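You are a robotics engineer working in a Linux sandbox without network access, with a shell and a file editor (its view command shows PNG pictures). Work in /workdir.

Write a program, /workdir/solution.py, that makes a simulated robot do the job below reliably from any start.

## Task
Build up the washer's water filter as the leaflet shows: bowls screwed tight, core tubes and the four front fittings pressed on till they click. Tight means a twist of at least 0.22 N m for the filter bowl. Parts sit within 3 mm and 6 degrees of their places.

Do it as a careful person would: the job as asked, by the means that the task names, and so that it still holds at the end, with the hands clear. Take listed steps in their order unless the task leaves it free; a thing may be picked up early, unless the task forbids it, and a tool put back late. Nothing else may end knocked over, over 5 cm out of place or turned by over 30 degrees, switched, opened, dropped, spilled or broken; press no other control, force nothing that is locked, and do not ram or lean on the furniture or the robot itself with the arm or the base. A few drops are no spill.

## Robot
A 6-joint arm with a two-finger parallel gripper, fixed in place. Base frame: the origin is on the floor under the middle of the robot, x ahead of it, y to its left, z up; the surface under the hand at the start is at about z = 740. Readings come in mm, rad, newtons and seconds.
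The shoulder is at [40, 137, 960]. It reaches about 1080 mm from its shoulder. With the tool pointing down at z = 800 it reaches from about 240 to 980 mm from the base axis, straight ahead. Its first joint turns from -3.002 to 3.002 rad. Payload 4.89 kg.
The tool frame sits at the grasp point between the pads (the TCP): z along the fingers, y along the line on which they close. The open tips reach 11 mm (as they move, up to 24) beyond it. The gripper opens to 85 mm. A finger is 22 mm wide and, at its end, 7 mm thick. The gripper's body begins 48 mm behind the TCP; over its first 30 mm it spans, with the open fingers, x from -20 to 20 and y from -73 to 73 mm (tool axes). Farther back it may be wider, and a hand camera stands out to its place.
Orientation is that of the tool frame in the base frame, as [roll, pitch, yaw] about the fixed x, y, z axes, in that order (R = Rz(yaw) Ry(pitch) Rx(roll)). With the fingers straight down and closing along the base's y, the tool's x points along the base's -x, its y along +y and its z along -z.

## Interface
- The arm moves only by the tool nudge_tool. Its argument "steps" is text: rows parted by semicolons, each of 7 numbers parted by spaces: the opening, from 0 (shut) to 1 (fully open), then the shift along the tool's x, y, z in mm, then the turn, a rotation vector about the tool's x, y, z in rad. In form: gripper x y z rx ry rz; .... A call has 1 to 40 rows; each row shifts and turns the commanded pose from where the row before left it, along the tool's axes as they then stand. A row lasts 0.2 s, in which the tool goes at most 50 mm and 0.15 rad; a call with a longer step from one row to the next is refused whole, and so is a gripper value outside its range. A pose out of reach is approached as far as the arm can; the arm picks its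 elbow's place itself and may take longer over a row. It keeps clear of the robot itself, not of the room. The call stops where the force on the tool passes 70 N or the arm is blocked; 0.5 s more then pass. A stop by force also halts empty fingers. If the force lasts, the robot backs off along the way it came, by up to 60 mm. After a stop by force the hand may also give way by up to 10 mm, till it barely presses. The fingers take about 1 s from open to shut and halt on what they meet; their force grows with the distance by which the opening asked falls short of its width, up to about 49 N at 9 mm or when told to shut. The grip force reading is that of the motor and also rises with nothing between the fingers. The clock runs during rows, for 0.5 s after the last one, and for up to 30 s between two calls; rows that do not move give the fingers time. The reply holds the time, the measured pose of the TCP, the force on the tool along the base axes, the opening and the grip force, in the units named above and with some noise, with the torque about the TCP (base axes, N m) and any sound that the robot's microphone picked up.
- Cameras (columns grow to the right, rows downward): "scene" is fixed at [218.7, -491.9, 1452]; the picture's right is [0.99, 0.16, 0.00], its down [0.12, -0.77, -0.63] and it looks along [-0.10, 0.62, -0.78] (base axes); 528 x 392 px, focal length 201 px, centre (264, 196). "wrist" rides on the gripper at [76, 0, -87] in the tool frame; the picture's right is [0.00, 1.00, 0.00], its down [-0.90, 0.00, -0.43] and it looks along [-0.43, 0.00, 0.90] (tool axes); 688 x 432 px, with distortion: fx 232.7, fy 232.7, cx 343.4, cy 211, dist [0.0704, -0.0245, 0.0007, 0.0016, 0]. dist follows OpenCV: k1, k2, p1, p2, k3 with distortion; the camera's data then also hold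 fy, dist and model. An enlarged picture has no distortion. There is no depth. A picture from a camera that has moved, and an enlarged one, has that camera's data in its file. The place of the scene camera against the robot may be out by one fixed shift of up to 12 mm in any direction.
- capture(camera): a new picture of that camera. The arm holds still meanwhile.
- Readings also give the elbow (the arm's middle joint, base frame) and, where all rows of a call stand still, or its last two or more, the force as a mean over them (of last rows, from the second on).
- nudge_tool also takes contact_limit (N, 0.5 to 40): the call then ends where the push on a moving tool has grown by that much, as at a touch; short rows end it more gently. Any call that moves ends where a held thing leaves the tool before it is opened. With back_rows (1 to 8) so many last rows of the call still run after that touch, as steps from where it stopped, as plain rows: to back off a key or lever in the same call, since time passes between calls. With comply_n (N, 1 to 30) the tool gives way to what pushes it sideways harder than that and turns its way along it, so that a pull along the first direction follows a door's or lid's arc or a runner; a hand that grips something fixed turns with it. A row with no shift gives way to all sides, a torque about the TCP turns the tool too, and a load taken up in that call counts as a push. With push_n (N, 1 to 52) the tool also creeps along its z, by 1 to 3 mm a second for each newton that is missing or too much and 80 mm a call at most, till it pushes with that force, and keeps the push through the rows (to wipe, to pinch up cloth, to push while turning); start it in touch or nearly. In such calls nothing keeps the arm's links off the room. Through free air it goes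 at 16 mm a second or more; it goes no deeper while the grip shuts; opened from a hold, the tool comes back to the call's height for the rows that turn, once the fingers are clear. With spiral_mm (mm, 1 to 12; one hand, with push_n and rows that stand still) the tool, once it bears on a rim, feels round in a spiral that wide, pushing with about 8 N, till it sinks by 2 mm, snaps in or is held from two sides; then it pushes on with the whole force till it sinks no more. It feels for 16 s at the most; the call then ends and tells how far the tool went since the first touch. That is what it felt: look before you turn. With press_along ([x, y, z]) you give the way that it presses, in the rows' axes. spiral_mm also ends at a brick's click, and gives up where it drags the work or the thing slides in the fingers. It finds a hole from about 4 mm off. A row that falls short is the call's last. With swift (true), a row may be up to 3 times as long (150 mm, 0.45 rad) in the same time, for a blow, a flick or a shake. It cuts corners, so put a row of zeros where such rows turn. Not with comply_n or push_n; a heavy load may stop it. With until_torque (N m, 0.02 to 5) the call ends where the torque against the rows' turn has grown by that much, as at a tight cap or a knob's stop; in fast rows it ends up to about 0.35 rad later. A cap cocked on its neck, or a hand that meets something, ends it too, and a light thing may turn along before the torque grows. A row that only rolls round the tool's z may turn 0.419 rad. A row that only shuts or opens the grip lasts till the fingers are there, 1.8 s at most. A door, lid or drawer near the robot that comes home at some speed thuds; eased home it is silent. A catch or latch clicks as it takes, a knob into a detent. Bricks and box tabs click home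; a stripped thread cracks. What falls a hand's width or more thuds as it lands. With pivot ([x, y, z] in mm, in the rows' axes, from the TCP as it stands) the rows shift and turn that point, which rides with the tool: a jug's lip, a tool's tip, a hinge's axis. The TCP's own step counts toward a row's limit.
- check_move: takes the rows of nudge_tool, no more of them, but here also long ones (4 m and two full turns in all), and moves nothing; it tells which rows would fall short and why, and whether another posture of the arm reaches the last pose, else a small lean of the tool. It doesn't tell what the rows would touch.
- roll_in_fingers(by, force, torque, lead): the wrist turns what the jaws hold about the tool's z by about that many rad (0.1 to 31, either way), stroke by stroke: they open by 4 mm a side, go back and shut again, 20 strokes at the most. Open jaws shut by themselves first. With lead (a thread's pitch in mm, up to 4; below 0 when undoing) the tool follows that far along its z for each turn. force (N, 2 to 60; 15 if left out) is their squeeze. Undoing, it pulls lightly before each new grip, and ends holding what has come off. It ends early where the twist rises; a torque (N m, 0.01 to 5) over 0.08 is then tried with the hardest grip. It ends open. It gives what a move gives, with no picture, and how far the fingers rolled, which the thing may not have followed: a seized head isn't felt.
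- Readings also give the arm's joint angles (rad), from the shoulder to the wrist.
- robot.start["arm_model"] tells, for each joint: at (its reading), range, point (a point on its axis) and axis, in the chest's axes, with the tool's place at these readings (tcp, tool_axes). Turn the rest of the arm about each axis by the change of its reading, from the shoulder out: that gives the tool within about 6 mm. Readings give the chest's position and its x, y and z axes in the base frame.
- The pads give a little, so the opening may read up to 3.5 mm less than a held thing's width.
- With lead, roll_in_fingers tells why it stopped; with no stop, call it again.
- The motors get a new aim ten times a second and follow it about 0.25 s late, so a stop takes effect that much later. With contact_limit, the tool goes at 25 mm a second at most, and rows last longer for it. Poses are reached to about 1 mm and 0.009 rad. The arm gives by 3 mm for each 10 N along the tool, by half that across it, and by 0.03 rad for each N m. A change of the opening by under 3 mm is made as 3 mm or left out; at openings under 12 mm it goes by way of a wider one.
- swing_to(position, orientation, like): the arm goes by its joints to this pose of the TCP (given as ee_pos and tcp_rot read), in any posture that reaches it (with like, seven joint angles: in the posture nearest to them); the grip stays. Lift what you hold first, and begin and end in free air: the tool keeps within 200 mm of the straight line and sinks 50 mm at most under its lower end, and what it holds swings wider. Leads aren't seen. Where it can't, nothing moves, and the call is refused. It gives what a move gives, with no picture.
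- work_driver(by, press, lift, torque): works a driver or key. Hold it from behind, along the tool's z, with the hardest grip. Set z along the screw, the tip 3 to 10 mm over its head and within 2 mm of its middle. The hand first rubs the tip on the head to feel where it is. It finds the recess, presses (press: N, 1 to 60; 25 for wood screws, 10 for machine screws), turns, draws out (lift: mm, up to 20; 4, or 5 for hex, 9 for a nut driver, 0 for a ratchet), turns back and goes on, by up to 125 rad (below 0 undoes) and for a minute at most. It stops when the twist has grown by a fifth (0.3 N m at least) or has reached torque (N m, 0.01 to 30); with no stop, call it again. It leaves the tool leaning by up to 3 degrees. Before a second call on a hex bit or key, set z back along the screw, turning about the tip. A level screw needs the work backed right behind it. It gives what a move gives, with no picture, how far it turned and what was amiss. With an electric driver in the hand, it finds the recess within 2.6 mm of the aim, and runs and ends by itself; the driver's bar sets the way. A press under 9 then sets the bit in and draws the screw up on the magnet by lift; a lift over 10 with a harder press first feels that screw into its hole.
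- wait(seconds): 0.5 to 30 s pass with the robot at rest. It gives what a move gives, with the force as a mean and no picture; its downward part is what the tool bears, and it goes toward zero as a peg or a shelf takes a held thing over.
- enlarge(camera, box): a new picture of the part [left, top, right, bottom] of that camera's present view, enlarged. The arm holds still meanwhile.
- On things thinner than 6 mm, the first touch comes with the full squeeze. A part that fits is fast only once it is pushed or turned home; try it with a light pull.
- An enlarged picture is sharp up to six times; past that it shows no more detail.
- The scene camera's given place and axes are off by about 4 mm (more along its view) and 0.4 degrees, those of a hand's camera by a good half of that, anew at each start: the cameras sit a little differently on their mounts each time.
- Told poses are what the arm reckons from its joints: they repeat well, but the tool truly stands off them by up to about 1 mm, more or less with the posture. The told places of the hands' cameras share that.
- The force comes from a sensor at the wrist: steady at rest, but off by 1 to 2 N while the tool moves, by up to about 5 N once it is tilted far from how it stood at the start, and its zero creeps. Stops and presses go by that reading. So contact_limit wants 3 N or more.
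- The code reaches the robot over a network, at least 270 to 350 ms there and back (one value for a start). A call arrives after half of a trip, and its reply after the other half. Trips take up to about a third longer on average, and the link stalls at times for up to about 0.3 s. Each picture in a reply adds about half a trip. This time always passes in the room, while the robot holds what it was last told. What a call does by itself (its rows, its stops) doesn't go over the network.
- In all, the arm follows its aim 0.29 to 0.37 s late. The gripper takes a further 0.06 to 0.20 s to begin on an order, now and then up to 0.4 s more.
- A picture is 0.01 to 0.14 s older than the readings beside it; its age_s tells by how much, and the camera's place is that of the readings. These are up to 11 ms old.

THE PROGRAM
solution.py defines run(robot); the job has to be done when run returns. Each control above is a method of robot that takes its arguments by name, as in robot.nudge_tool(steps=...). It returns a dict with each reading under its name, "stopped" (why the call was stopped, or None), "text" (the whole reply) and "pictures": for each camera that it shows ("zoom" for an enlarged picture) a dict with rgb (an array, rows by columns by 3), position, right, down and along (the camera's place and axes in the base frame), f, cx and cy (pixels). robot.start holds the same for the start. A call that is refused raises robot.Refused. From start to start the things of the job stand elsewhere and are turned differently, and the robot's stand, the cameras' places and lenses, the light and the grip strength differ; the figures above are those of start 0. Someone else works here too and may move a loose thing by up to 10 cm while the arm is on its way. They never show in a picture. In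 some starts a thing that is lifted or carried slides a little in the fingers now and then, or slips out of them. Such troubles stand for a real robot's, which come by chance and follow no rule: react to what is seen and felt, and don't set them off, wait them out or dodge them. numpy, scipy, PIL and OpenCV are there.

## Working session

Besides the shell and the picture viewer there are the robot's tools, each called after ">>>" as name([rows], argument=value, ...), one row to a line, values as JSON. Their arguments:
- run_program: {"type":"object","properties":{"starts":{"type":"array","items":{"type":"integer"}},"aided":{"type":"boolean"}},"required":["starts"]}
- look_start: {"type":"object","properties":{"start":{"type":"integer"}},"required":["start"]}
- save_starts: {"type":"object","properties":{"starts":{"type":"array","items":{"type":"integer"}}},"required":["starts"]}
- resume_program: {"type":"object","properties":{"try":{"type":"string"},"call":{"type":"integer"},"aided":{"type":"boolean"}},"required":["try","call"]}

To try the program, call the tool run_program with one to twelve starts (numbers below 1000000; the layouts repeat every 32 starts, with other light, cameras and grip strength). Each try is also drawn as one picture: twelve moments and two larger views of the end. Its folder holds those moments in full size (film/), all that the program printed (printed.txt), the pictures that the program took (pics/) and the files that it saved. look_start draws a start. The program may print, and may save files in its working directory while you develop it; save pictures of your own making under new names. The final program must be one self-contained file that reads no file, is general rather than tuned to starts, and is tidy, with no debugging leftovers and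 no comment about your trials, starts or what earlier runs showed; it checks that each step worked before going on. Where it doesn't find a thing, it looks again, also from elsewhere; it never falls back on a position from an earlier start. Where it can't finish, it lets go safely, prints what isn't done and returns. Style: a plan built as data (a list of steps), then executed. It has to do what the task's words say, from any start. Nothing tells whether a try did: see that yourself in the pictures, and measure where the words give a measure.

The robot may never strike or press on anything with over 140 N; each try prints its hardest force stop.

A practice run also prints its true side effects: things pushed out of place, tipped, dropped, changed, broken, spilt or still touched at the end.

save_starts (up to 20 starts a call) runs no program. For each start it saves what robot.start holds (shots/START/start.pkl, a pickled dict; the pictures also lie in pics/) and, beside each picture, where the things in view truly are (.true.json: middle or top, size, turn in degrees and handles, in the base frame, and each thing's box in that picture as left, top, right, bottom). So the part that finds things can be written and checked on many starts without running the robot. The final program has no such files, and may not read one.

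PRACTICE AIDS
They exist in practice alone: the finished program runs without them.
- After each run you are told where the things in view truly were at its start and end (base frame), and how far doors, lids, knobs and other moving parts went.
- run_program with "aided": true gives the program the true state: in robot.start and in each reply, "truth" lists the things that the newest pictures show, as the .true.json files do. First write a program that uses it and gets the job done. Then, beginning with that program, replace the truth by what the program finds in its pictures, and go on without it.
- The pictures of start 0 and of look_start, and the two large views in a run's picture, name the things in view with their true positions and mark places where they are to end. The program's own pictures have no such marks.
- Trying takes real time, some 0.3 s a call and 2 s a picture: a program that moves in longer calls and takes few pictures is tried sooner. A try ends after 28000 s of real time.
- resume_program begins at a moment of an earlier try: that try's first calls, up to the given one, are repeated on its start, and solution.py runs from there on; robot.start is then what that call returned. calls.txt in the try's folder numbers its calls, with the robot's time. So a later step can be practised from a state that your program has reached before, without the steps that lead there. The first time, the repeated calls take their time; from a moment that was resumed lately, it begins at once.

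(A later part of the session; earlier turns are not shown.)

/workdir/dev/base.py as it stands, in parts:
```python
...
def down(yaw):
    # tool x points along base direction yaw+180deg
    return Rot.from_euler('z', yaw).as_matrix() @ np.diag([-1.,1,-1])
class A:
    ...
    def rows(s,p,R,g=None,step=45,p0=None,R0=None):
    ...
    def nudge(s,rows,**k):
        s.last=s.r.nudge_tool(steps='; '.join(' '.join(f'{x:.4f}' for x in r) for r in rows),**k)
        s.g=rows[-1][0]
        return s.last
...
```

View /tmp/a.png

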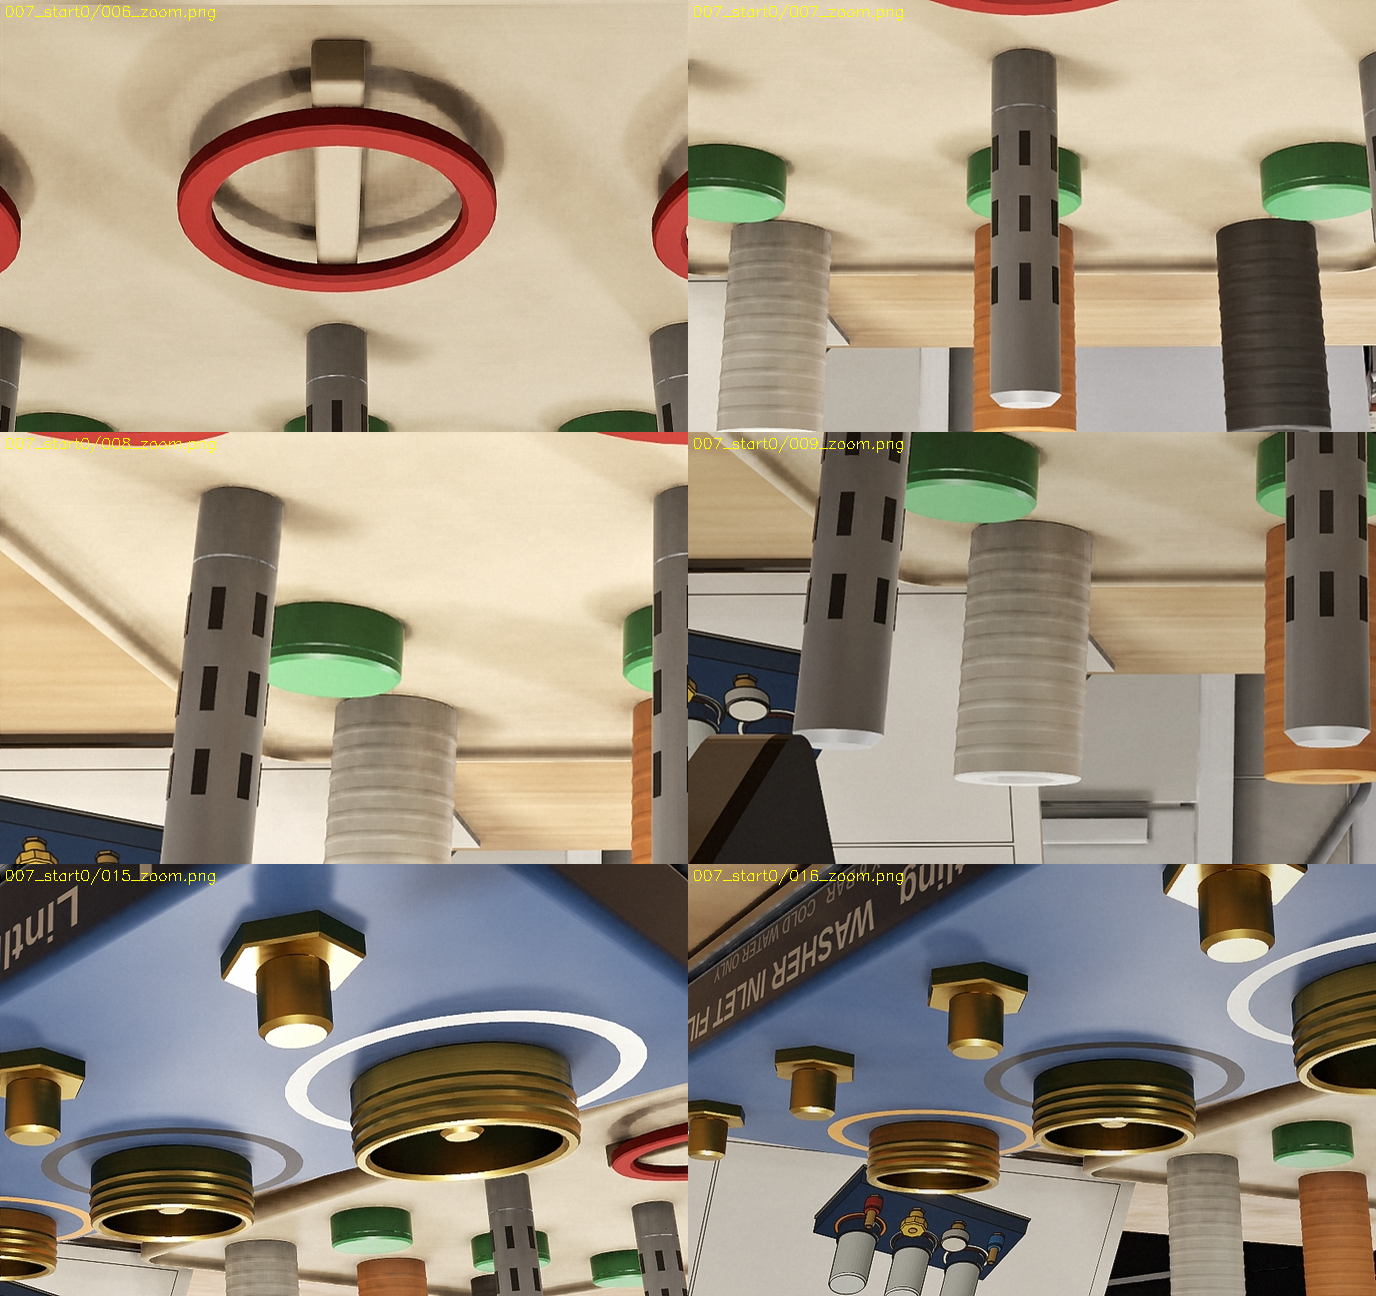

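View /tmp/b.png

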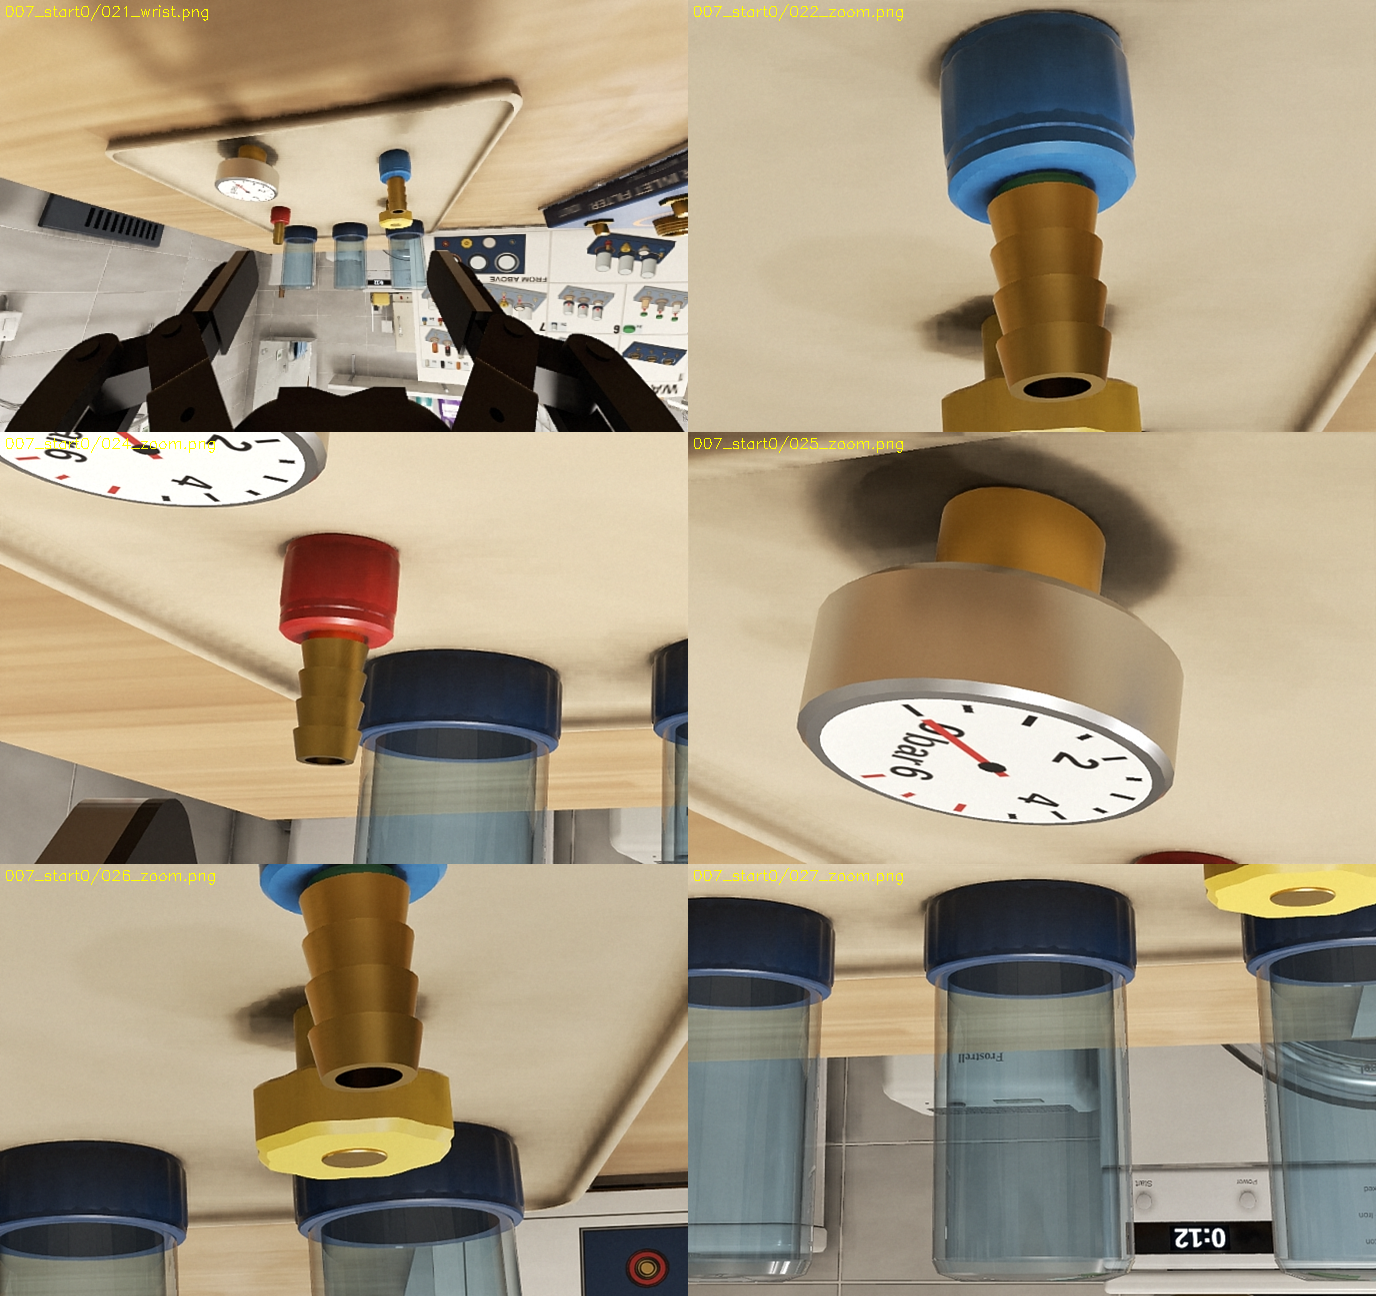

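```bash
cd /workdir; cat dev/base.py > solution.py; cat >> solution.py <<'E'
def run(robot):
    a=A(robot)
    data=[]
    def rep(tag,p,R):
        e=a.p-p; er=Rot.from_matrix(a.R@R.T).as_rotvec()
        print(tag,e.round(2),(er*1000).round(1),a.last['ft_force'],a.last['t'])
    H=np.array([626,263,770.])
    for k,yaw in enumerate([0.785-1.6,0.785,0.785+1.6]):
        R=down(yaw); p=H+[0,0,150]-R@[70,0,0]
        a.nudge(a.rows(p,R)); rep('move',p,R)
        a.nudge([[1,0,0,0,0,0,0]]); rep('zero',p,R)
        a.last=robot.wait(seconds=1); rep('wait',p,R)
        for i in range(4):
            a.nudge(a.rows(p,R)); rep('corr',p,R)
        r=robot.capture(camera='wrist'); data.append((dict(a.last),r['pictures']['wrist']))
        r=robot.enlarge(camera='wrist',box=[120,0,570,280]); data.append((dict(a.last),r['pictures']['zoom']))
        r=robot.enlarge(camera='wrist',box=[244,40,444,166]); data.append((dict(a.last),r['pictures']['zoom']))
    R=down(0.785); p=H+[0,0,200]
    a.nudge(a.rows(p,R)); rep('move',p,R)
    for i in range(5):
        a.nudge([[1,0.3,0,0,0,0,0]]); rep('x.3',p,R)
    for i in range(3):
        a.nudge([[1,0,0,-0.5,0,0,0]]); rep('z-.5',p,R)
    for g in [0.8,0.6,0.4,0.2,0.0,0.3,0.66]:
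        r=a.nudge([[g,0,0,0,0,0,0]]); print(g,r['opening'],r['grasp_force'],r['t'])
        r=robot.enlarge(camera='wrist',box=[180,160,510,367]); data.append((dict(a.last),r['pictures']['zoom']))
    pickle.dump(data,open('data.pkl','wb'))
    for d in [900,950,1000,1050]:
      for t in [0,.3,.6,.8]:
        R=down(0)@Rot.from_euler('y',-t).as_matrix(); p=np.array([60+d,0,800])
        rv=Rot.from_matrix(a.R.T@R).as_rotvec()
        r=robot.check_move(steps=' '.join(map(str,[1,*(a.R.T@(p-a.p)),*rv])))
        print(d,t,r['text'])
E
```

```text
(no output)
```

>>> run_program(starts=[0])

```text
start 0: the program ran to its end; ended at 72 s after 69 calls; force stops 0; side effects: none; picture: runs/008_start0/film.png
truly, at the start (base frame, mm): filter head middle [626.0, 263.0, 763.0], turned 34.0 degrees; seal ring middle [339.0, 481.0, 755.0], turned -45.0 degrees; sediment cartridge middle [615.0, 516.0, 780.0], turned -45.0 degrees; cartridge cap middle [442.0, 583.0, 752.0], turned -45.0 degrees; seal ring middle [399.0, 421.0, 755.0], turned -45.0 degrees; carbon cartridge middle [495.0, 636.0, 780.0], turned -45.0 degrees; cartridge cap middle [502.0, 523.0, 752.0], turned -45.0 degrees; seal ring middle [459.0, 361.0, 755.0], turned -45.0 degrees; resin cartridge middle [555.0, 576.0, 780.0], turned -45.0 degrees; cartridge cap middle [562.0, 463.0, 752.0], turned -45.0 degrees; core tube middle [392.0, 534.0, 784.0], turned -45.0 degrees; filter bowl middle [916.0, 194.0, 793.0], turned -45.0 degrees; core tube middle [452.0, 474.0, 784.0], turned -45.0 degrees; filter bowl middle [976.0, 134.0, 793.0], turned -45.0 degrees; core tube middle [513.0, 414.0, 784.0], turned -45.0 degrees; filter bowl middle [1036.0, 74.0, 793.0], turned -45.0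 degrees
truly, at the end (base frame, mm): filter head middle [626.0, 263.0, 763.0], turned 34.0 degrees; seal ring middle [339.0, 481.0, 755.0], turned -45.0 degrees; sediment cartridge middle [615.0, 516.0, 780.0], turned -45.0 degrees; cartridge cap middle [442.0, 583.0, 752.0], turned -45.0 degrees; seal ring middle [399.0, 421.0, 755.0], turned -45.0 degrees; carbon cartridge middle [495.0, 636.0, 780.0], turned -45.0 degrees; cartridge cap middle [502.0, 523.0, 752.0], turned -45.0 degrees; seal ring middle [459.0, 361.0, 755.0], turned -45.0 degrees; resin cartridge middle [555.0, 576.0, 780.0], turned -45.0 degrees; cartridge cap middle [562.0, 463.0, 752.0], turned -45.0 degrees; core tube middle [392.0, 534.0, 784.0], turned -45.0 degrees; filter bowl middle [916.0, 194.0, 793.0], turned -45.0 degrees; core tube middle [452.0, 474.0, 784.0], turned -45.0 degrees; filter bowl middle [976.0, 134.0, 793.0], turned -45.0 degrees; core tube middle [513.0, 414.0, 784.0], turned -45.0 degrees; filter bowl middle [1036.0, 74.0, 793.0], turned -45.0 degrees
o [-0.1  -0.95 -0.5 ] [-1.8 -1.   2.6] [0.1, -0.1, -0.3] 29.5
wait [-0.1  -0.95 -0.4 ] [-0.2 -2.5  2.6] [0.1, -0.1, -0.4] 31.3
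corr [-0.1   0.05  0.6 ] [-1.6 -4.   2.6] [0.2, 0.1, -0.7] 32.6
corr [ 0.1   0.05 -0.2 ] [-2.   6.   2.6] [-0.1, -0.2, -0.4] 33.8
corr [-0.3  -0.05 -0.4 ] [-1.8 -1.  -6.4] [-0.1, -0.1, -0.3] 35.0
corr [0.   0.05 0.8 ] [ 8.2 -0.9  2.6] [0.3, 0.0, 0.0] 36.2
move [ 0.1  0.4 -0.2] [-1.1  1.7  0.6] [-0.6, 0.1, -0.6] 41.2
x.3 [ 0.6 -0.5 -0.3] [-1.1  1.7  2.6] [-0.2, 0.2, -1.2] 42.5
x.3 [-0.6 -0.7 -0.4] [-1.1  1.7  2.6] [-0.1, 0.3, -1.0] 43.8
x.3 [-0.6 -0.7 -0.3] [-1.1  1.7  2.6] [-0.1, 0.2, -0.7] 45.0
x.3 [-0.6 -0.7 -0.4] [-1.1  1.7  2.6] [-0.1, 0.2, -0.7] 46.2
x.3 [-0.6 -0.7 -0.4] [-1.1  1.7  2.6] [0.0, 0.4, -0.8] 47.4
z-.5 [-0.6 -0.7 -0.4] [-1.1  1.7  2.6] [-0.2, 0.4, -0.7] 48.6
z-.5 [-0.7 -0.8  0.6] [-1.1  1.7  2.6] [-0.3, 0.7, -0.8] 49.8
z-.5 [-0.6 -0.8  0.6] [-1.1  1.7  2.6] [-0.3, 0.5, -0.9] 51.1
0.8 68.2 0.1 52.6
0.6 51.1 0.1 54.8
0.4 34.3 0.0 57.0
0.2 17.2 0.1 59.2
0.0 0.0 35.9 61.3
0.3 26.1 0.2 63.4
0.66 56.2 0.0 65.4
900 0 every row is in reach
900 0.3 every row is in reach
900 0.6 every row is in reach
900 0.8 every row is in reach
950 0 would fall short: row 1 (row 1: joint 3 at its end (1 is at the shoulder); short by 35.0 mm and 0.052 rad; no clear posture reaches the last pose from here; it does with the tool turned by [0.0, -0.524, 0.0] rad about the base axes)
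950 0.3 every row is in reach
950 0.6 every row is in reach
950 0.8 every row is in reach
1000 0 would fall short: row 1 (row 1: joint 3 at its end (1 is at the shoulder); short by 99.0 mm and 0.14 rad; no clear posture reaches the last pose from here)
1000 0.3 would fall short: row 1 (row 1: joint 3 at its end (1 is at the shoulder); short by 8.0 mm and 0.017 rad; no clear posture reaches the last pose from here; it does with the tool turned by [0.0, -0.524, 0.0] rad about the base axes)
1000 0.6 every row is in reach
1000 0.8 every row is in reach
1050 0 would fall short: row 1 (row 1: joint 3 at its end (1 is at the shoulder); short by 160.0 mm and 0.209 rad; no clear posture reaches the last pose from here)
1050 0.3 would fall short: row 1 (row 1: joint 3 at its end (1 is at the shoulder); short by 79.0 mm and 0.105 rad; no clear posture reaches the last pose from here)
1050 0.6 would fall short: row 1 (row 1: joint 3 at its end (1 is at the shoulder); short by 4.0 mm and 0.0 rad; no clear posture reaches the last pose from here)
1050 0.8 every row is in reach
```

```bash
cd /workdir; cat $(ls -d runs/*|tail -1)/printed.txt
```

```text
move [-0.01 -0.26 -0.3 ] [ 2.6  3.  -1.6] [0.5, 0.1, 0.2] 2.2
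zero [-0.11 -0.16 -0.1 ] [ 0.4  2.5 -1.6] [0.2, 0.3, -0.1] 3.5
wait [-0.11 -0.16 -0.1 ] [ 0.4  2.5 -1.6] [0.2, 0.5, 0.0] 5.5
corr [-0.01 -0.26 -0.1 ] [ 0.4  2.5 -1.6] [0.2, 0.3, -0.1] 6.7
corr [-0.31  0.84 -0.1 ] [ 3.1 -6.2 -1.6] [0.2, -0.3, -0.2] 7.9
corr [ 0.69 -0.16 -0.1 ] [-7.5  0.6  8.4] [-1.0, 0.5, -0.6] 9.2
corr [-0.31  0.04  0.8 ] [ 2.5  3.2 -1.6] [0.0, 0.1, -0.7] 10.4
move [ 0.68 -0.08 -0.6 ] [-4.   1.7  0.6] [-0.3, 0.0, -0.5] 15.3
zero [ 0.58 -0.18 -0.8 ] [-4.   1.7 -1.4] [-0.2, -0.2, -0.4] 16.5
wait [ 0.58 -0.08 -0.9 ] [-4.   1.7 -1.4] [-0.2, 0.1, -0.5] 18.4
corr [-0.72 -0.38  0.  ] [ 6.6 -6.1 -1.4] [0.1, -0.1, -0.2] 19.6
corr [0.58 0.12 0.2 ] [-2.5  0.3 -1.4] [0.3, 0.1, -0.6] 20.8
corr [-0.52 -0.18  0.1 ] [-4.   1.7 -1.4] [0.5, 0.2, -0.3] 22.0
corr [0.58 0.82 0.1 ] [ 5.4  2.5 -1.4] [0.1, -0.5, -0.6] 23.2
move [-0.3  -0.95 -0.5 ] [-0.2 -2.5  4.6] [0.2, -0.2, -0.3] 28.3
zero [-0.1  -0.95 -0.5 ] [-1.8 -1.   2.6] [0.1, -0.1, -0.3] 29.5
wait [-0.1  -0.95 -0.4 ] [-0.2 -2.5  2.6] [0.1, -0.1, -0.4] 31.3
corr [-0.1   0.05  0.6 ] [-1.6 -4.   2.6] [0.2, 0.1, -0.7] 32.6
corr [ 0.1   0.05 -0.2 ] [-2.   6.   2.6] [-0.1, -0.2, -0.4] 33.8
corr [-0.3  -0.05 -0.4 ] [-1.8 -1.  -6.4] [-0.1, -0.1, -0.3] 35.0
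corr [0.   0.05 0.8 ] [ 8.2 -0.9  2.6] [0.3, 0.0, 0.0] 36.2
move [ 0.1  0.4 -0.2] [-1.1  1.7  0.6] [-0.6, 0.1, -0.6] 41.2
x.3 [ 0.6 -0.5 -0.3] [-1.1  1.7  2.6] [-0.2, 0.2, -1.2] 42.5
x.3 [-0.6 -0.7 -0.4] [-1.1  1.7  2.6] [-0.1, 0.3, -1.0] 43.8
x.3 [-0.6 -0.7 -0.3] [-1.1  1.7  2.6] [-0.1, 0.2, -0.7] 45.0
x.3 [-0.6 -0.7 -0.4] [-1.1  1.7  2.6] [-0.1, 0.2, -0.7] 46.2
x.3 [-0.6 -0.7 -0.4] [-1.1  1.7  2.6] [0.0, 0.4, -0.8] 47.4
z-.5 [-0.6 -0.7 -0.4] [-1.1  1.7  2.6] [-0.2, 0.4, -0.7] 48.6
z-.5 [-0.7 -0.8  0.6] [-1.1  1.7  2.6] [-0.3, 0.7, -0.8] 49.8
z-.5 [-0.6 -0.8  0.6] [-1.1  1.7  2.6] [-0.3, 0.5, -0.9] 51.1
0.8 68.2 0.1 52.6
0.6 51.1 0.1 54.8
0.4 34.3 0.0 57.0
0.2 17.2 0.1 59.2
0.0 0.0 35.9 61.3
0.3 26.1 0.2 63.4
0.66 56.2 0.0 65.4
900 0 every row is in reach
900 0.3 every row is in reach
900 0.6 every row is in reach
900 0.8 every row is in reach
950 0 would fall short: row 1 (row 1: joint 3 at its end (1 is at the shoulder); short by 35.0 mm and 0.052 rad; no clear posture reaches the last pose from here; it does with the tool turned by [0.0, -0.524, 0.0] rad about the base axes)
950 0.3 every row is in reach
950 0.6 every row is in reach
950 0.8 every row is in reach
1000 0 would fall short: row 1 (row 1: joint 3 at its end (1 is at the shoulder); short by 99.0 mm and 0.14 rad; no clear posture reaches the last pose from here)
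1000 0.3 would fall short: row 1 (row 1: joint 3 at its end (1 is at the shoulder); short by 8.0 mm and 0.017 rad; no clear posture reaches the last pose from here; it does with the tool turned by [0.0, -0.524, 0.0] rad about the base axes)
1000 0.6 every row is in reach
1000 0.8 every row is in reach
1050 0 would fall short: row 1 (row 1: joint 3 at its end (1 is at the shoulder); short by 160.0 mm and 0.209 rad; no clear posture reaches the last pose from here)
1050 0.3 would fall short: row 1 (row 1: joint 3 at its end (1 is at the shoulder); short by 79.0 mm and 0.105 rad; no clear posture reaches the last pose from here)
1050 0.6 would fall short: row 1 (row 1: joint 3 at its end (1 is at the shoulder); short by 4.0 mm and 0.0 rad; no clear posture reaches the last pose from here)
1050 0.8 every row is in reach
```

```bash
cd /workdir; cat > dev/vis.py <<'E'
import numpy as np, cv2, pickle, json, glob
from scipy.spatial.transform import Rotation as Rot
from scipy.optimize import least_squares
from scipy.ndimage import map_coordinates
def load(png):
    d=json.load(open(png[:-4]+'.json')); d={k:(np.array(v) if isinstance(v,list) else v) for k,v in d.items()}
    d['rgb']=cv2.imread(png)[...,::-1].copy(); return d
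def project(pic,P,cal=None):
    A=np.array([pic['right'],pic['down'],pic['along']])
    q=(np.asarray(P,float)-pic['position'])@A.T
    if cal is not None: q=(q-cal[:3])@Rot.from_rotvec(cal[3:]).as_matrix()
    x,y=q[...,0]/q[...,2],q[...,1]/q[...,2]
    if 'dist' in pic:
        k1,k2,p1,p2,k3=pic['dist']; r2=x*x+y*y; k=1+r2*(k1+r2*(k2+r2*k3))
        x,y=x*k+2*p1*x*y+p2*(r2+2*x*x), y*k+p1*(r2+2*y*y)+2*p2*x*y
    return np.stack([pic['cx']+pic['f']*x,pic['cy']+pic.get('fy',pic['f'])*y],-1)
def ortho(pic,c,z,half,res,cal=None,yaw=0):
    g=np.arange(-half,half,res); X,Y=np.meshgrid(g,-g)
    cs,sn=np.cos(yaw),np.sin(yaw)
    P=np.stack([c[0]+cs*X-sn*Y,c[1]+sn*X+cs*Y,X*0+z],-1)
    uv=project(pic,P,cal).astype(np.float32)
    return cv2.remap(pic['rgb'],uv[...,0],uv[...,1],cv2.INTER_LINEAR)
E
python3 - <<'E'
import sys; sys.path.insert(0,'dev')
from vis import *
D=pickle.load(open('runs/008_start0/data.pkl','rb'))
ims=[]
for i in [1,4,7]:
    im=ortho(D[i][1],[626,263],768,150,0.45,yaw=np.radians(34))
    for k in range(-150,151,50):
        cv2.line(im,(int((k+150)/.45),0),(int((k+150)/.45),700),(0,255,0),1); cv2.line(im,(0,int((k+150)/.45)),(700,int((k+150)/.45)),(0,255,0),1)
    ims.append(im[150:520])
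cv2.imwrite('/tmp/a.png',np.vstack(ims)[...,::-1])
ims=[cv2.resize(D[i][1]['rgb'],(516,324)) for i in range(9,16)]; ims+=[ims[0]*0]*2
cv2.imwrite('/tmp/b.png',np.vstack([np.hstack(ims[i:i+3]) for i in (0,3,6)])[...,::-1])
for r,p in D:
    R=Rot.from_euler('xyz',r['tcp_rot']).as_matrix()
    print((R.T@(p['position']-r['ee_pos'])).round(2),(R.T@p['along']).round(4),(R.T@p['right']).round(4),p['f'],p['cx'],p['cy'],p['rgb'].shape)
E
```

```text
[ 7.492e+01  3.000e-02 -8.750e+01] [-4.326e-01  2.000e-04  9.016e-01] [0.003  1.     0.0012] 232.7 343.4 211.0 (432, 688, 3)
[ 7.492e+01  3.000e-02 -8.750e+01] [-4.326e-01  2.000e-04  9.016e-01] [0.0031 1.     0.0013] 370.8 343.0 323.8 (433, 688, 3)
[ 7.492e+01  3.000e-02 -8.750e+01] [-4.326e-01  2.000e-04  9.016e-01] [0.0031 1.     0.0013] 811.7 342.5 584.0 (433, 688, 3)
[ 75.7   -0.85 -87.66] [-4.295e-01  2.000e-04  9.031e-01] [0.0032 1.     0.0014] 232.7 343.4 211.0 (432, 688, 3)
[ 75.77  -0.78 -87.66] [-4.294e-01  1.000e-04  9.031e-01] [0.0032 1.     0.0014] 370.8 343.0 323.8 (433, 688, 3)
[ 75.77  -0.78 -87.66] [-4.295e-01  2.000e-04  9.031e-01] [0.0032 1.     0.0014] 811.7 342.5 584.0 (433, 688, 3)
[ 76.44   0.21 -87.49] [-0.4288  0.0023  0.9034] [ 0.0026  1.     -0.0013] 232.7 343.4 211.0 (432, 688, 3)
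[ 76.37   0.14 -87.49] [-0.4288  0.0023  0.9034] [ 0.0026  1.     -0.0013] 370.8 343.0 323.8 (433, 688, 3)
[ 76.37   0.14 -87.49] [-0.4288  0.0023  0.9034] [ 0.0026  1.     -0.0013] 811.7 342.5 584.0 (433, 688, 3)
[ 75.56  -0.79 -87.95] [-4.290e-01 -4.000e-04  9.032e-01] [0.0018 1.     0.0012] 497.3 341.8 108.5 (433, 688, 3)
[ 75.63  -0.72 -87.85] [-4.290e-01 -4.000e-04  9.032e-01] [0.0018 1.     0.0012] 497.3 341.8 108.5 (433, 688, 3)
[ 75.56  -0.79 -87.95] [-4.290e-01 -4.000e-04  9.032e-01] [0.0018 1.     0.0012] 497.3 341.8 108.5 (433, 688, 3)
[ 75.56  -0.79 -87.95] [-4.290e-01 -4.000e-04  9.032e-01] [0.0018 1.     0.0012] 497.3 341.8 108.5 (433, 688, 3)
[ 75.56  -0.79 -87.95] [-4.290e-01 -4.000e-04  9.032e-01] [0.0018 1.     0.0012] 497.3 341.8 108.5 (433, 688, 3)
[ 75.56  -0.79 -87.95] [-4.290e-01 -4.000e-04  9.032e-01] [0.0018 1.     0.0012] 497.3 341.8 108.5 (433, 688, 3)
[ 75.56  -0.79 -87.95] [-4.290e-01 -4.000e-04  9.032e-01] [0.0018 1.     0.0012] 497.3 341.8 108.5 (433, 688, 3)
```

View /tmp/a.png

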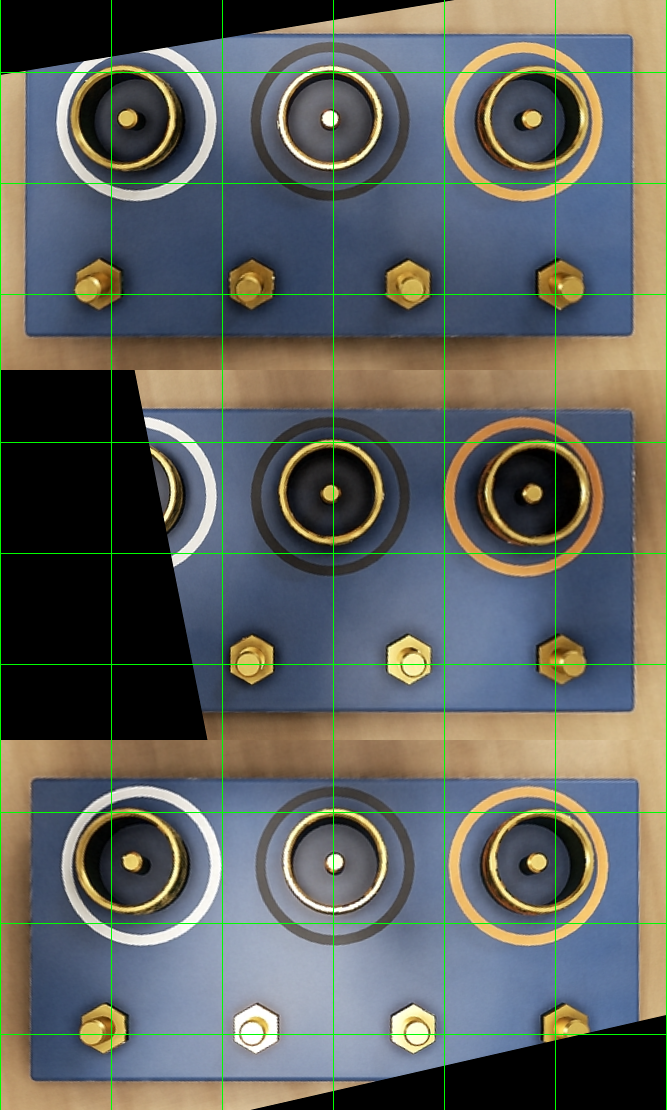

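View /tmp/b.png

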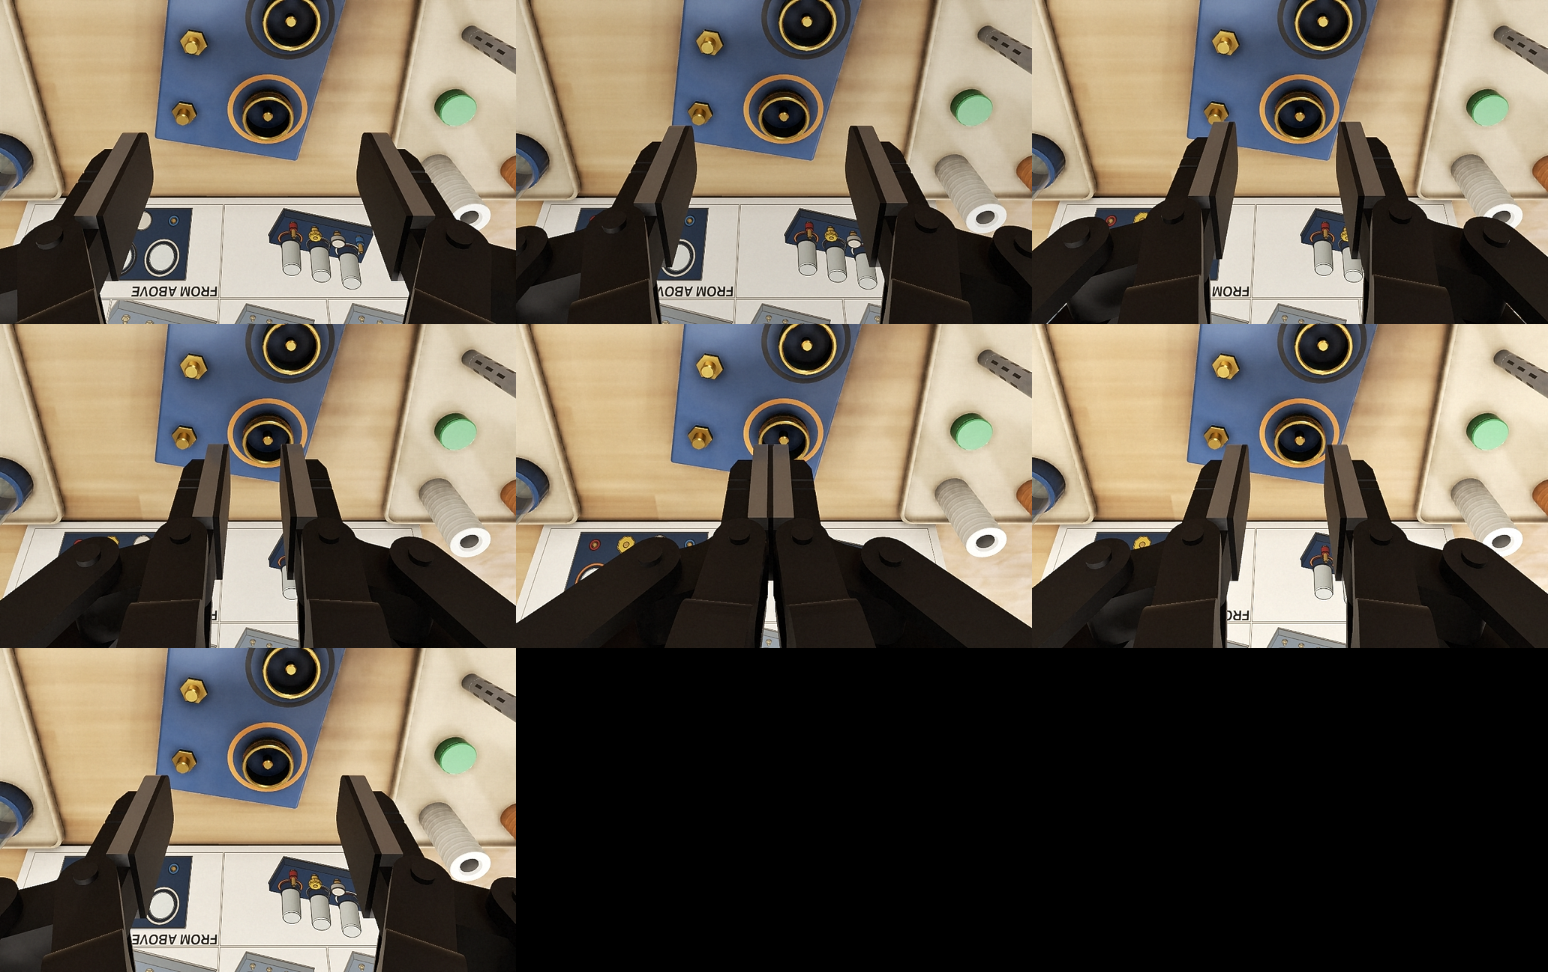

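```bash
cd /workdir; cat >> dev/vis.py <<'E'
def hidden(cam,P,cyls):
    # cyls: (x,y,r,z0,z1)
    h=np.zeros(len(P),bool); d=cam-P
    for x,y,r,z0,z1 in cyls:
        t0=np.maximum((z0-P[:,2])/d[:,2],1e-3); t1=(z1-P[:,2])/d[:,2]
        e=P[:,:2]-[x,y]; t=np.clip(-(e*d[:,:2]).sum(1)/(d[:,:2]**2).sum(1),t0,np.maximum(t0,t1))
        h|=(t1>t0)&(np.linalg.norm(e+t[:,None]*d[:,:2],axis=1)<r)
    return h
def edges(pic,uv,n,w,sign=0):
    s=np.arange(-w,w+.01,.5); pts=uv[:,None]+s[None,:,None]*n[:,None]
    im=pic.setdefault('blur',cv2.GaussianBlur(pic['rgb'].astype(np.float32),(0,0),.8))
    v=cv2.remap(im,pts[...,0].astype(np.float32),pts[...,1].astype(np.float32),cv2.INTER_LINEAR)
    g=v[:,2:]-v[:,:-2]
    g=np.linalg.norm(g,axis=2) if sign==0 else sign*g.sum(2)/1.7
    i=np.clip(g.argmax(1),1,g.shape[1]-2); k=np.arange(len(i))
    a,b,c=g[k,i-1],g[k,i],g[k,i+1]
    off=s[i+1]+.5*np.clip(.5*(a-c)/np.minimum(a-2*b+c,-1e-6),-1,1)
    H,W=im.shape[:2]
    ok=(b>6)&(b>=a)&(b>=c)&(pts[...,0].min(1)>1)&(pts[...,0].max(1)<W-2)&(pts[...,1].min(1)>1)&(pts[...,1].max(1)<H-2)
    return uv+off[:,None]*n,ok
def fit(pics,par,free,model,widths=(3,1.5,.8,.6),occl=None,show=None,prior=None):
    th=np.linspace(0,2*np.pi,72,endpoint=False); U=np.stack([np.cos(th),np.sin(th),0*th],1)
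    def pts(par): return np.concatenate([np.array(c[:3])+c[3]*U for c in model(par)])
    def cal(par): return np.array([par.get(k,0) for k in 'c0 c1 c2 c3 c4 c5'.split()])*[1,1,1,1e-3,1e-3,1e-3]
    for w in widths:
        obs=[]
        for j,pic in enumerate(pics):
            C=model(par); P=pts(par); uv=project(pic,P,cal(par))
            T=np.tile(np.stack([-U[:,1],U[:,0],0*th],1),(len(C),1)); t=project(pic,P+.1*T,cal(par))-uv
            n=np.stack([t[:,1],-t[:,0]],1); n/=np.linalg.norm(n,axis=1)[:,None]
            sc=pic['f']/((P.mean(0)-pic['position'])@pic['along'])
            e,ok=edges(pic,uv,n,max(1.5,w*sc))
            ok&=(P-pic['position'])@pic['along']>30
            if occl: ok&=~hidden(pic['position'],P,occl(par))
            for ci,c in enumerate(C):
                if len(c)>4:
                    dd=pic['position'][:2]-np.array(c[:2]); fac=(U[:,:2]@dd-c[3])*c[4]>0
                    ok[ci*72:ci*72+72]&=fac
            obs.append((ok,e[ok],n[ok],sc))
        def res(x):
            q=dict(par); q.update(zip(free,x)); P=pts(q)
            r=[((project(pic,P[ok]+[q.get(f'dx{pic.get("g")}',0),q.get(f'dy{pic.get("g")}',0),q.get(f'dz{pic.get("g")}',0)],cal(q))-e)*n).sum(1)/sc for pic,(ok,e,n,sc) in zip(pics,obs)]
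            if prior: r.append(np.array([q[k]*v for k,v in prior.items()]))
            return np.concatenate(r)
        r=least_squares(res,[par[k] for k in free],loss='soft_l1',f_scale=.1); par.update(zip(free,r.x))
    print('n',len(r.fun),'med',np.median(abs(r.fun)).round(3),{k:round(float(par[k]),2) for k in free})
    if show:
        ims=[]
        for pic in pics:
            im=pic['rgb'][:432].copy()
            for u,v in project(pic,pts(par),cal(par)):
                if abs(u)<2000 and abs(v)<2000: cv2.circle(im,(int(u*16),int(v*16)),12,(255,0,255),-1,cv2.LINE_AA,4)
            ims.append(im)
        while len(ims)%2: ims.append(ims[0]*0)
        cv2.imwrite(show,np.vstack([np.hstack(ims[i:i+2]) for i in range(0,len(ims),2)])[...,::-1])
    return par
E
cat > /tmp/h.py <<'E'
import sys; sys.path.insert(0,'dev')
from vis import *
D=pickle.load(open('runs/008_start0/data.pkl','rb'))
pics=[D[i][1] for i in (1,2,4,5,7,8)]+[load(f'runs/006_start0/pics/00{i}_zoom.png') for i in (3,4,6)]+[load(f'runs/007_start0/pics/0{i}_zoom.png') for i in (15,16)]
par=dict(x=626,y=263,yaw=34,z=768,sp=87,ny=28,ro=35.5,ri=31.3,c0=0,c1=0,c2=0,c3=0,c4=0,c5=0,zn=786,rn=22.3,rn2=21,zp=782,rp=3.2,fy=-46,fx=69.6,zf=786,rf=4.3)
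def W(q,x,y):
    a=np.radians(q['yaw']); return q['x']+np.cos(a)*x-np.sin(a)*y,q['y']+np.sin(a)*x+np.cos(a)*y
m1=lambda q:[(*W(q,k*q['sp'],q['ny']),q['z'],q[r]) for k in (-1,0,1) for r in ('ro','ri')]
oc=lambda q:[(*W(q,k*q['sp'],q['ny']),24,q['z'],786) for k in (-1,0,1)]+[(*W(q,k*q['fx'],q['fy']),7,q['z'],786) for k in (-1.5,-.5,.5,1.5)]
C='c0 c1 c2 c3 c4 c5'.split()
par=fit(pics,par,'x y yaw z sp ro ri'.split()+C,m1,(2,2,1.5,1,.8,.6),oc)
m2=lambda q:[(*W(q,k*q['sp'],q['ny']),q['zp'],q['rp']) for k in (-1,0,1)]
par=fit(pics,par,'zp rp'.split(),m2,(1.5,1,.6,.4))
m3=lambda q:[(*W(q,k*q['fx'],q['fy']),q['zf'],q['rf']) for k in (-1.5,-.5,.5,1.5)]
par=fit(pics,par,'zf rf fx fy'.split(),m3,(1.5,1,.6,.4))
m4=lambda q:[(*W(q,k*q['sp'],q['ny']),q['zn'],q[r]) for k in (-1,0,1) for r in ('rn','rn2')]
par=fit(pics,par,'zn rn rn2'.split(),m4,(.7,.5,.4,.4))
fit([pics[i] for i in (0,3,7,8,9,10)],par,['z'],lambda q:m1(q)+m2(q)+m3(q)+m4(q),(.3,),oc,show='/tmp/a.png')
E
python3 /tmp/h.py
```

```text
n 2686 med 0.091 {'x': 626.41, 'y': 261.28, 'yaw': 33.29, 'z': 769.59, 'sp': 84.96, 'ro': 34.91, 'ri': 30.38, 'c0': 1.99, 'c1': -2.26, 'c2': 3.8, 'c3': -7.01, 'c4': -9.03, 'c5': 8.76}
n 1242 med 0.096 {'zp': 781.53, 'rp': 3.25}
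n 300 med 0.136 {'zf': 785.48, 'rf': 4.39, 'fx': 68.2, 'fy': -45.26}
n 1318 med 0.124 {'zn': 785.8, 'rn': 22.07, 'rn2': 21.06}
n 1322 med 0.096 {'z': 769.57}
```

View /tmp/a.png

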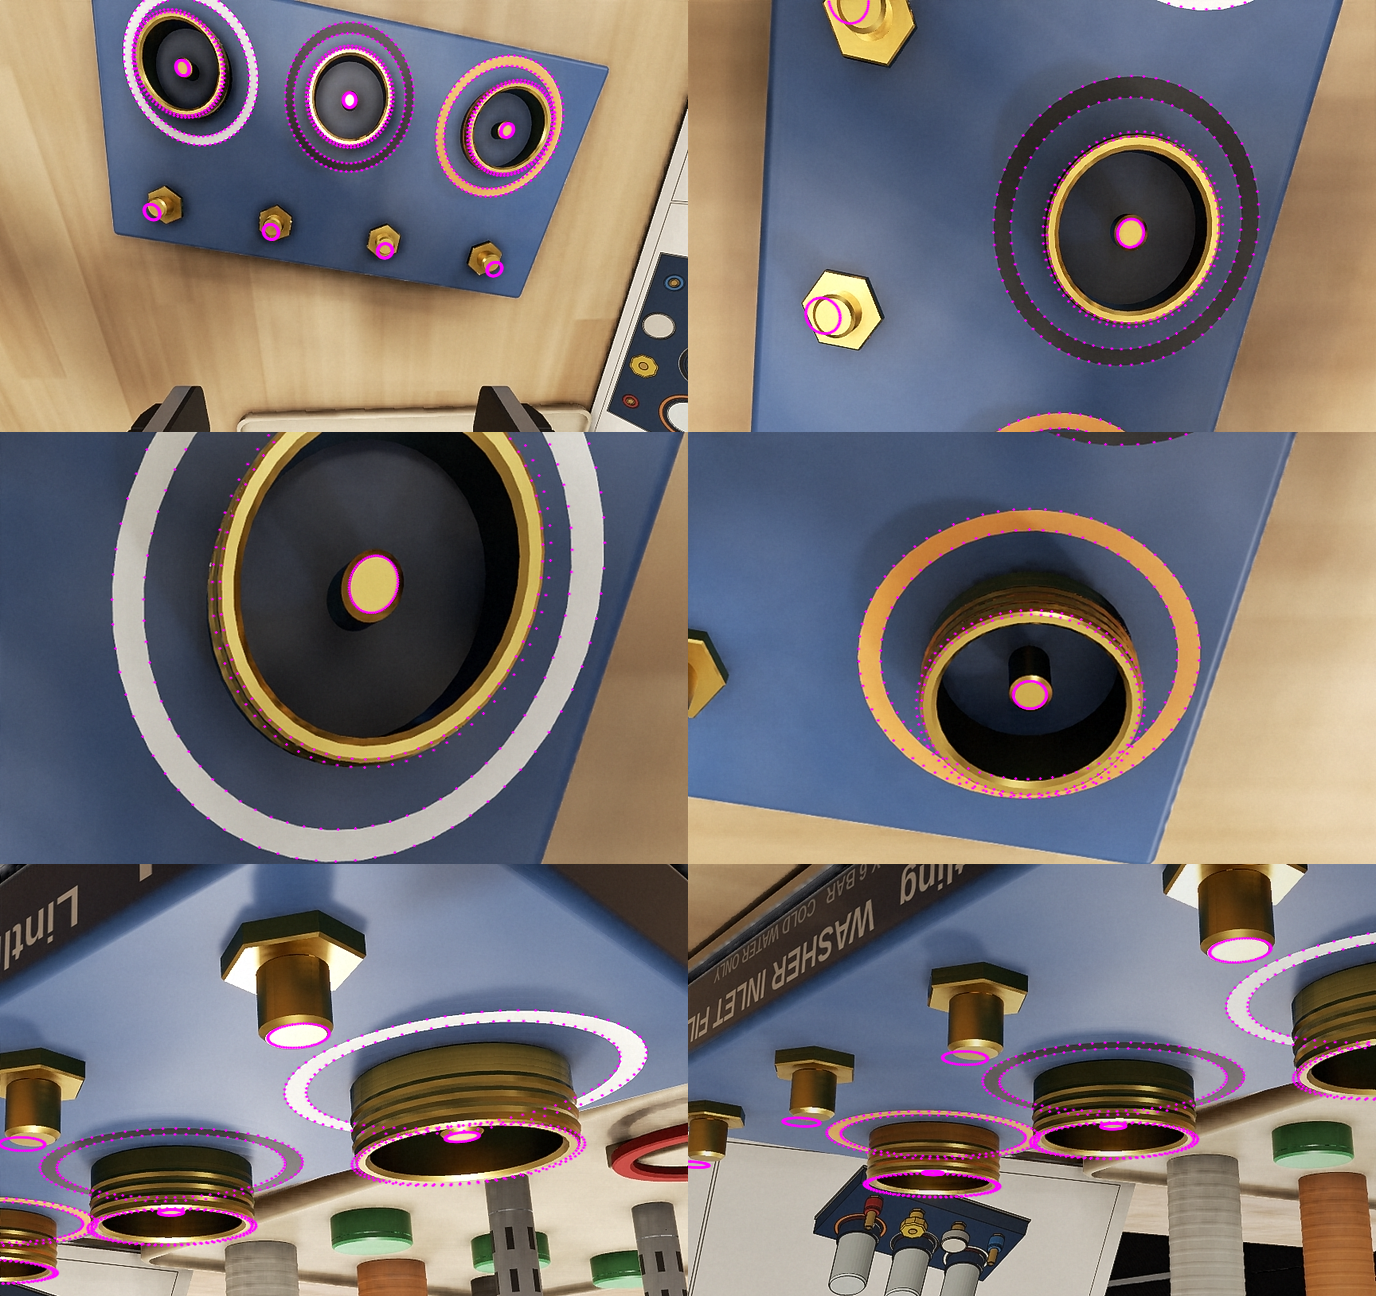

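```bash
cd /workdir; sed -i 's/fy=-46,fx=69.6,zf=786,rf=4.3/fy=-44,fx=68,zf=785,rf=4/; s/rn=22.3,rn2=21,/rn=21.2,rn2=19.7,/' /tmp/h.py; cat >> /tmp/h.py <<'E'
for k in (-1.5,-.5,.5,1.5):
    q=dict(par); q['fx']=k*68
    fit(pics,q,'fx fy zf rf'.split(),lambda q:[(*W(q,q['fx'],q['fy']),q['zf'],q['rf'])],(1,.6,.4))
pickle.dump(par,open('/tmp/par0.pkl','wb'))
E
python3 /tmp/h.py
cat > /tmp/p.py <<'E'
import sys; sys.path.insert(0,'dev')
from vis import *
par=pickle.load(open('/tmp/par0.pkl','rb')); cal=np.array([par[f'c{k}'] for k in range(6)])*[1,1,1,1e-3,1e-3,1e-3]
# side-plane rectification: vertical plane through the part, facing the camera
def side(pic,c,z0,z1,hw,res=.2):
    d=np.array(c)-pic['position'][:2]; d/=np.linalg.norm(d); t=np.array([d[1],-d[0]])
    S,Z=np.meshgrid(np.arange(-hw,hw,res),np.arange(z1,z0,-res))
    P=np.stack([c[0]+S*t[0],c[1]+S*t[1],Z],-1); uv=project(pic,P,cal).astype(np.float32)
    im=cv2.remap(pic['rgb'],uv[...,0],uv[...,1],cv2.INTER_LINEAR)
    for z in range(z0,z1,5):
        y=int((z1-z)/res); cv2.line(im,(0,y),(12 if z%10 else 30,y),(255,0,255),1)
        if z%10==0: cv2.putText(im,str(z),(30,y+4),0,.4,(255,0,255),1)
    for s in range(-30,31,5):
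        x=int((s+hw)/res); cv2.line(im,(x,0),(x,15 if s%10 else 30),(255,0,255),1)
    return im
L=lambda n:load(f'runs/007_start0/pics/0{n}_zoom.png')
a=np.hstack([side(L('06'),[399,421],730,850,35),side(L('07'),[452,474],730,850,20),side(L('08'),[562,463],730,850,25),side(L('09'),[615,516],730,850,25),side(L('27'),[976,134],730,850,35)])
b=np.hstack([side(L('22'),[785,42],730,800,25),side(L('24'),[951,10],730,800,25),side(L('25'),[838,-50],730,800,30),side(L('26'),[852,110],730,800,30),side(L('15'),[626.41-102*.836+44*.549,261.28-102*.549-44*.836],750,820,30)])
cv2.imwrite('/tmp/b.png',np.vstack([a,b])[...,::-1])
E
python3 /tmp/p.py
```

```text
n 2671 med 0.092 {'x': 626.41, 'y': 261.28, 'yaw': 33.29, 'z': 769.59, 'sp': 84.95, 'ro': 34.91, 'ri': 30.38, 'c0': 2.01, 'c1': -2.25, 'c2': 3.81, 'c3': -6.95, 'c4': -9.12, 'c5': 8.77}
n 1250 med 0.098 {'zp': 781.53, 'rp': 3.25}
n 852 med 0.135 {'zf': 783.96, 'rf': 4.46, 'fx': 67.5, 'fy': -43.07}
n 2226 med 0.109 {'zn': 785.49, 'rn': 21.09, 'rn2': 19.36}
n 952 med 0.083 {'z': 769.57}
n 135 med 0.056 {'fx': -100.56, 'fy': -43.0, 'zf': 784.14, 'rf': 4.53}
n 571 med 0.068 {'fx': -34.06, 'fy': -42.94, 'zf': 784.0, 'rf': 4.51}
n 414 med 0.096 {'fx': 34.11, 'fy': -42.98, 'zf': 783.8, 'rf': 4.52}
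n 140 med 0.114 {'fx': 101.35, 'fy': -43.31, 'zf': 783.47, 'rf': 4.67}
```

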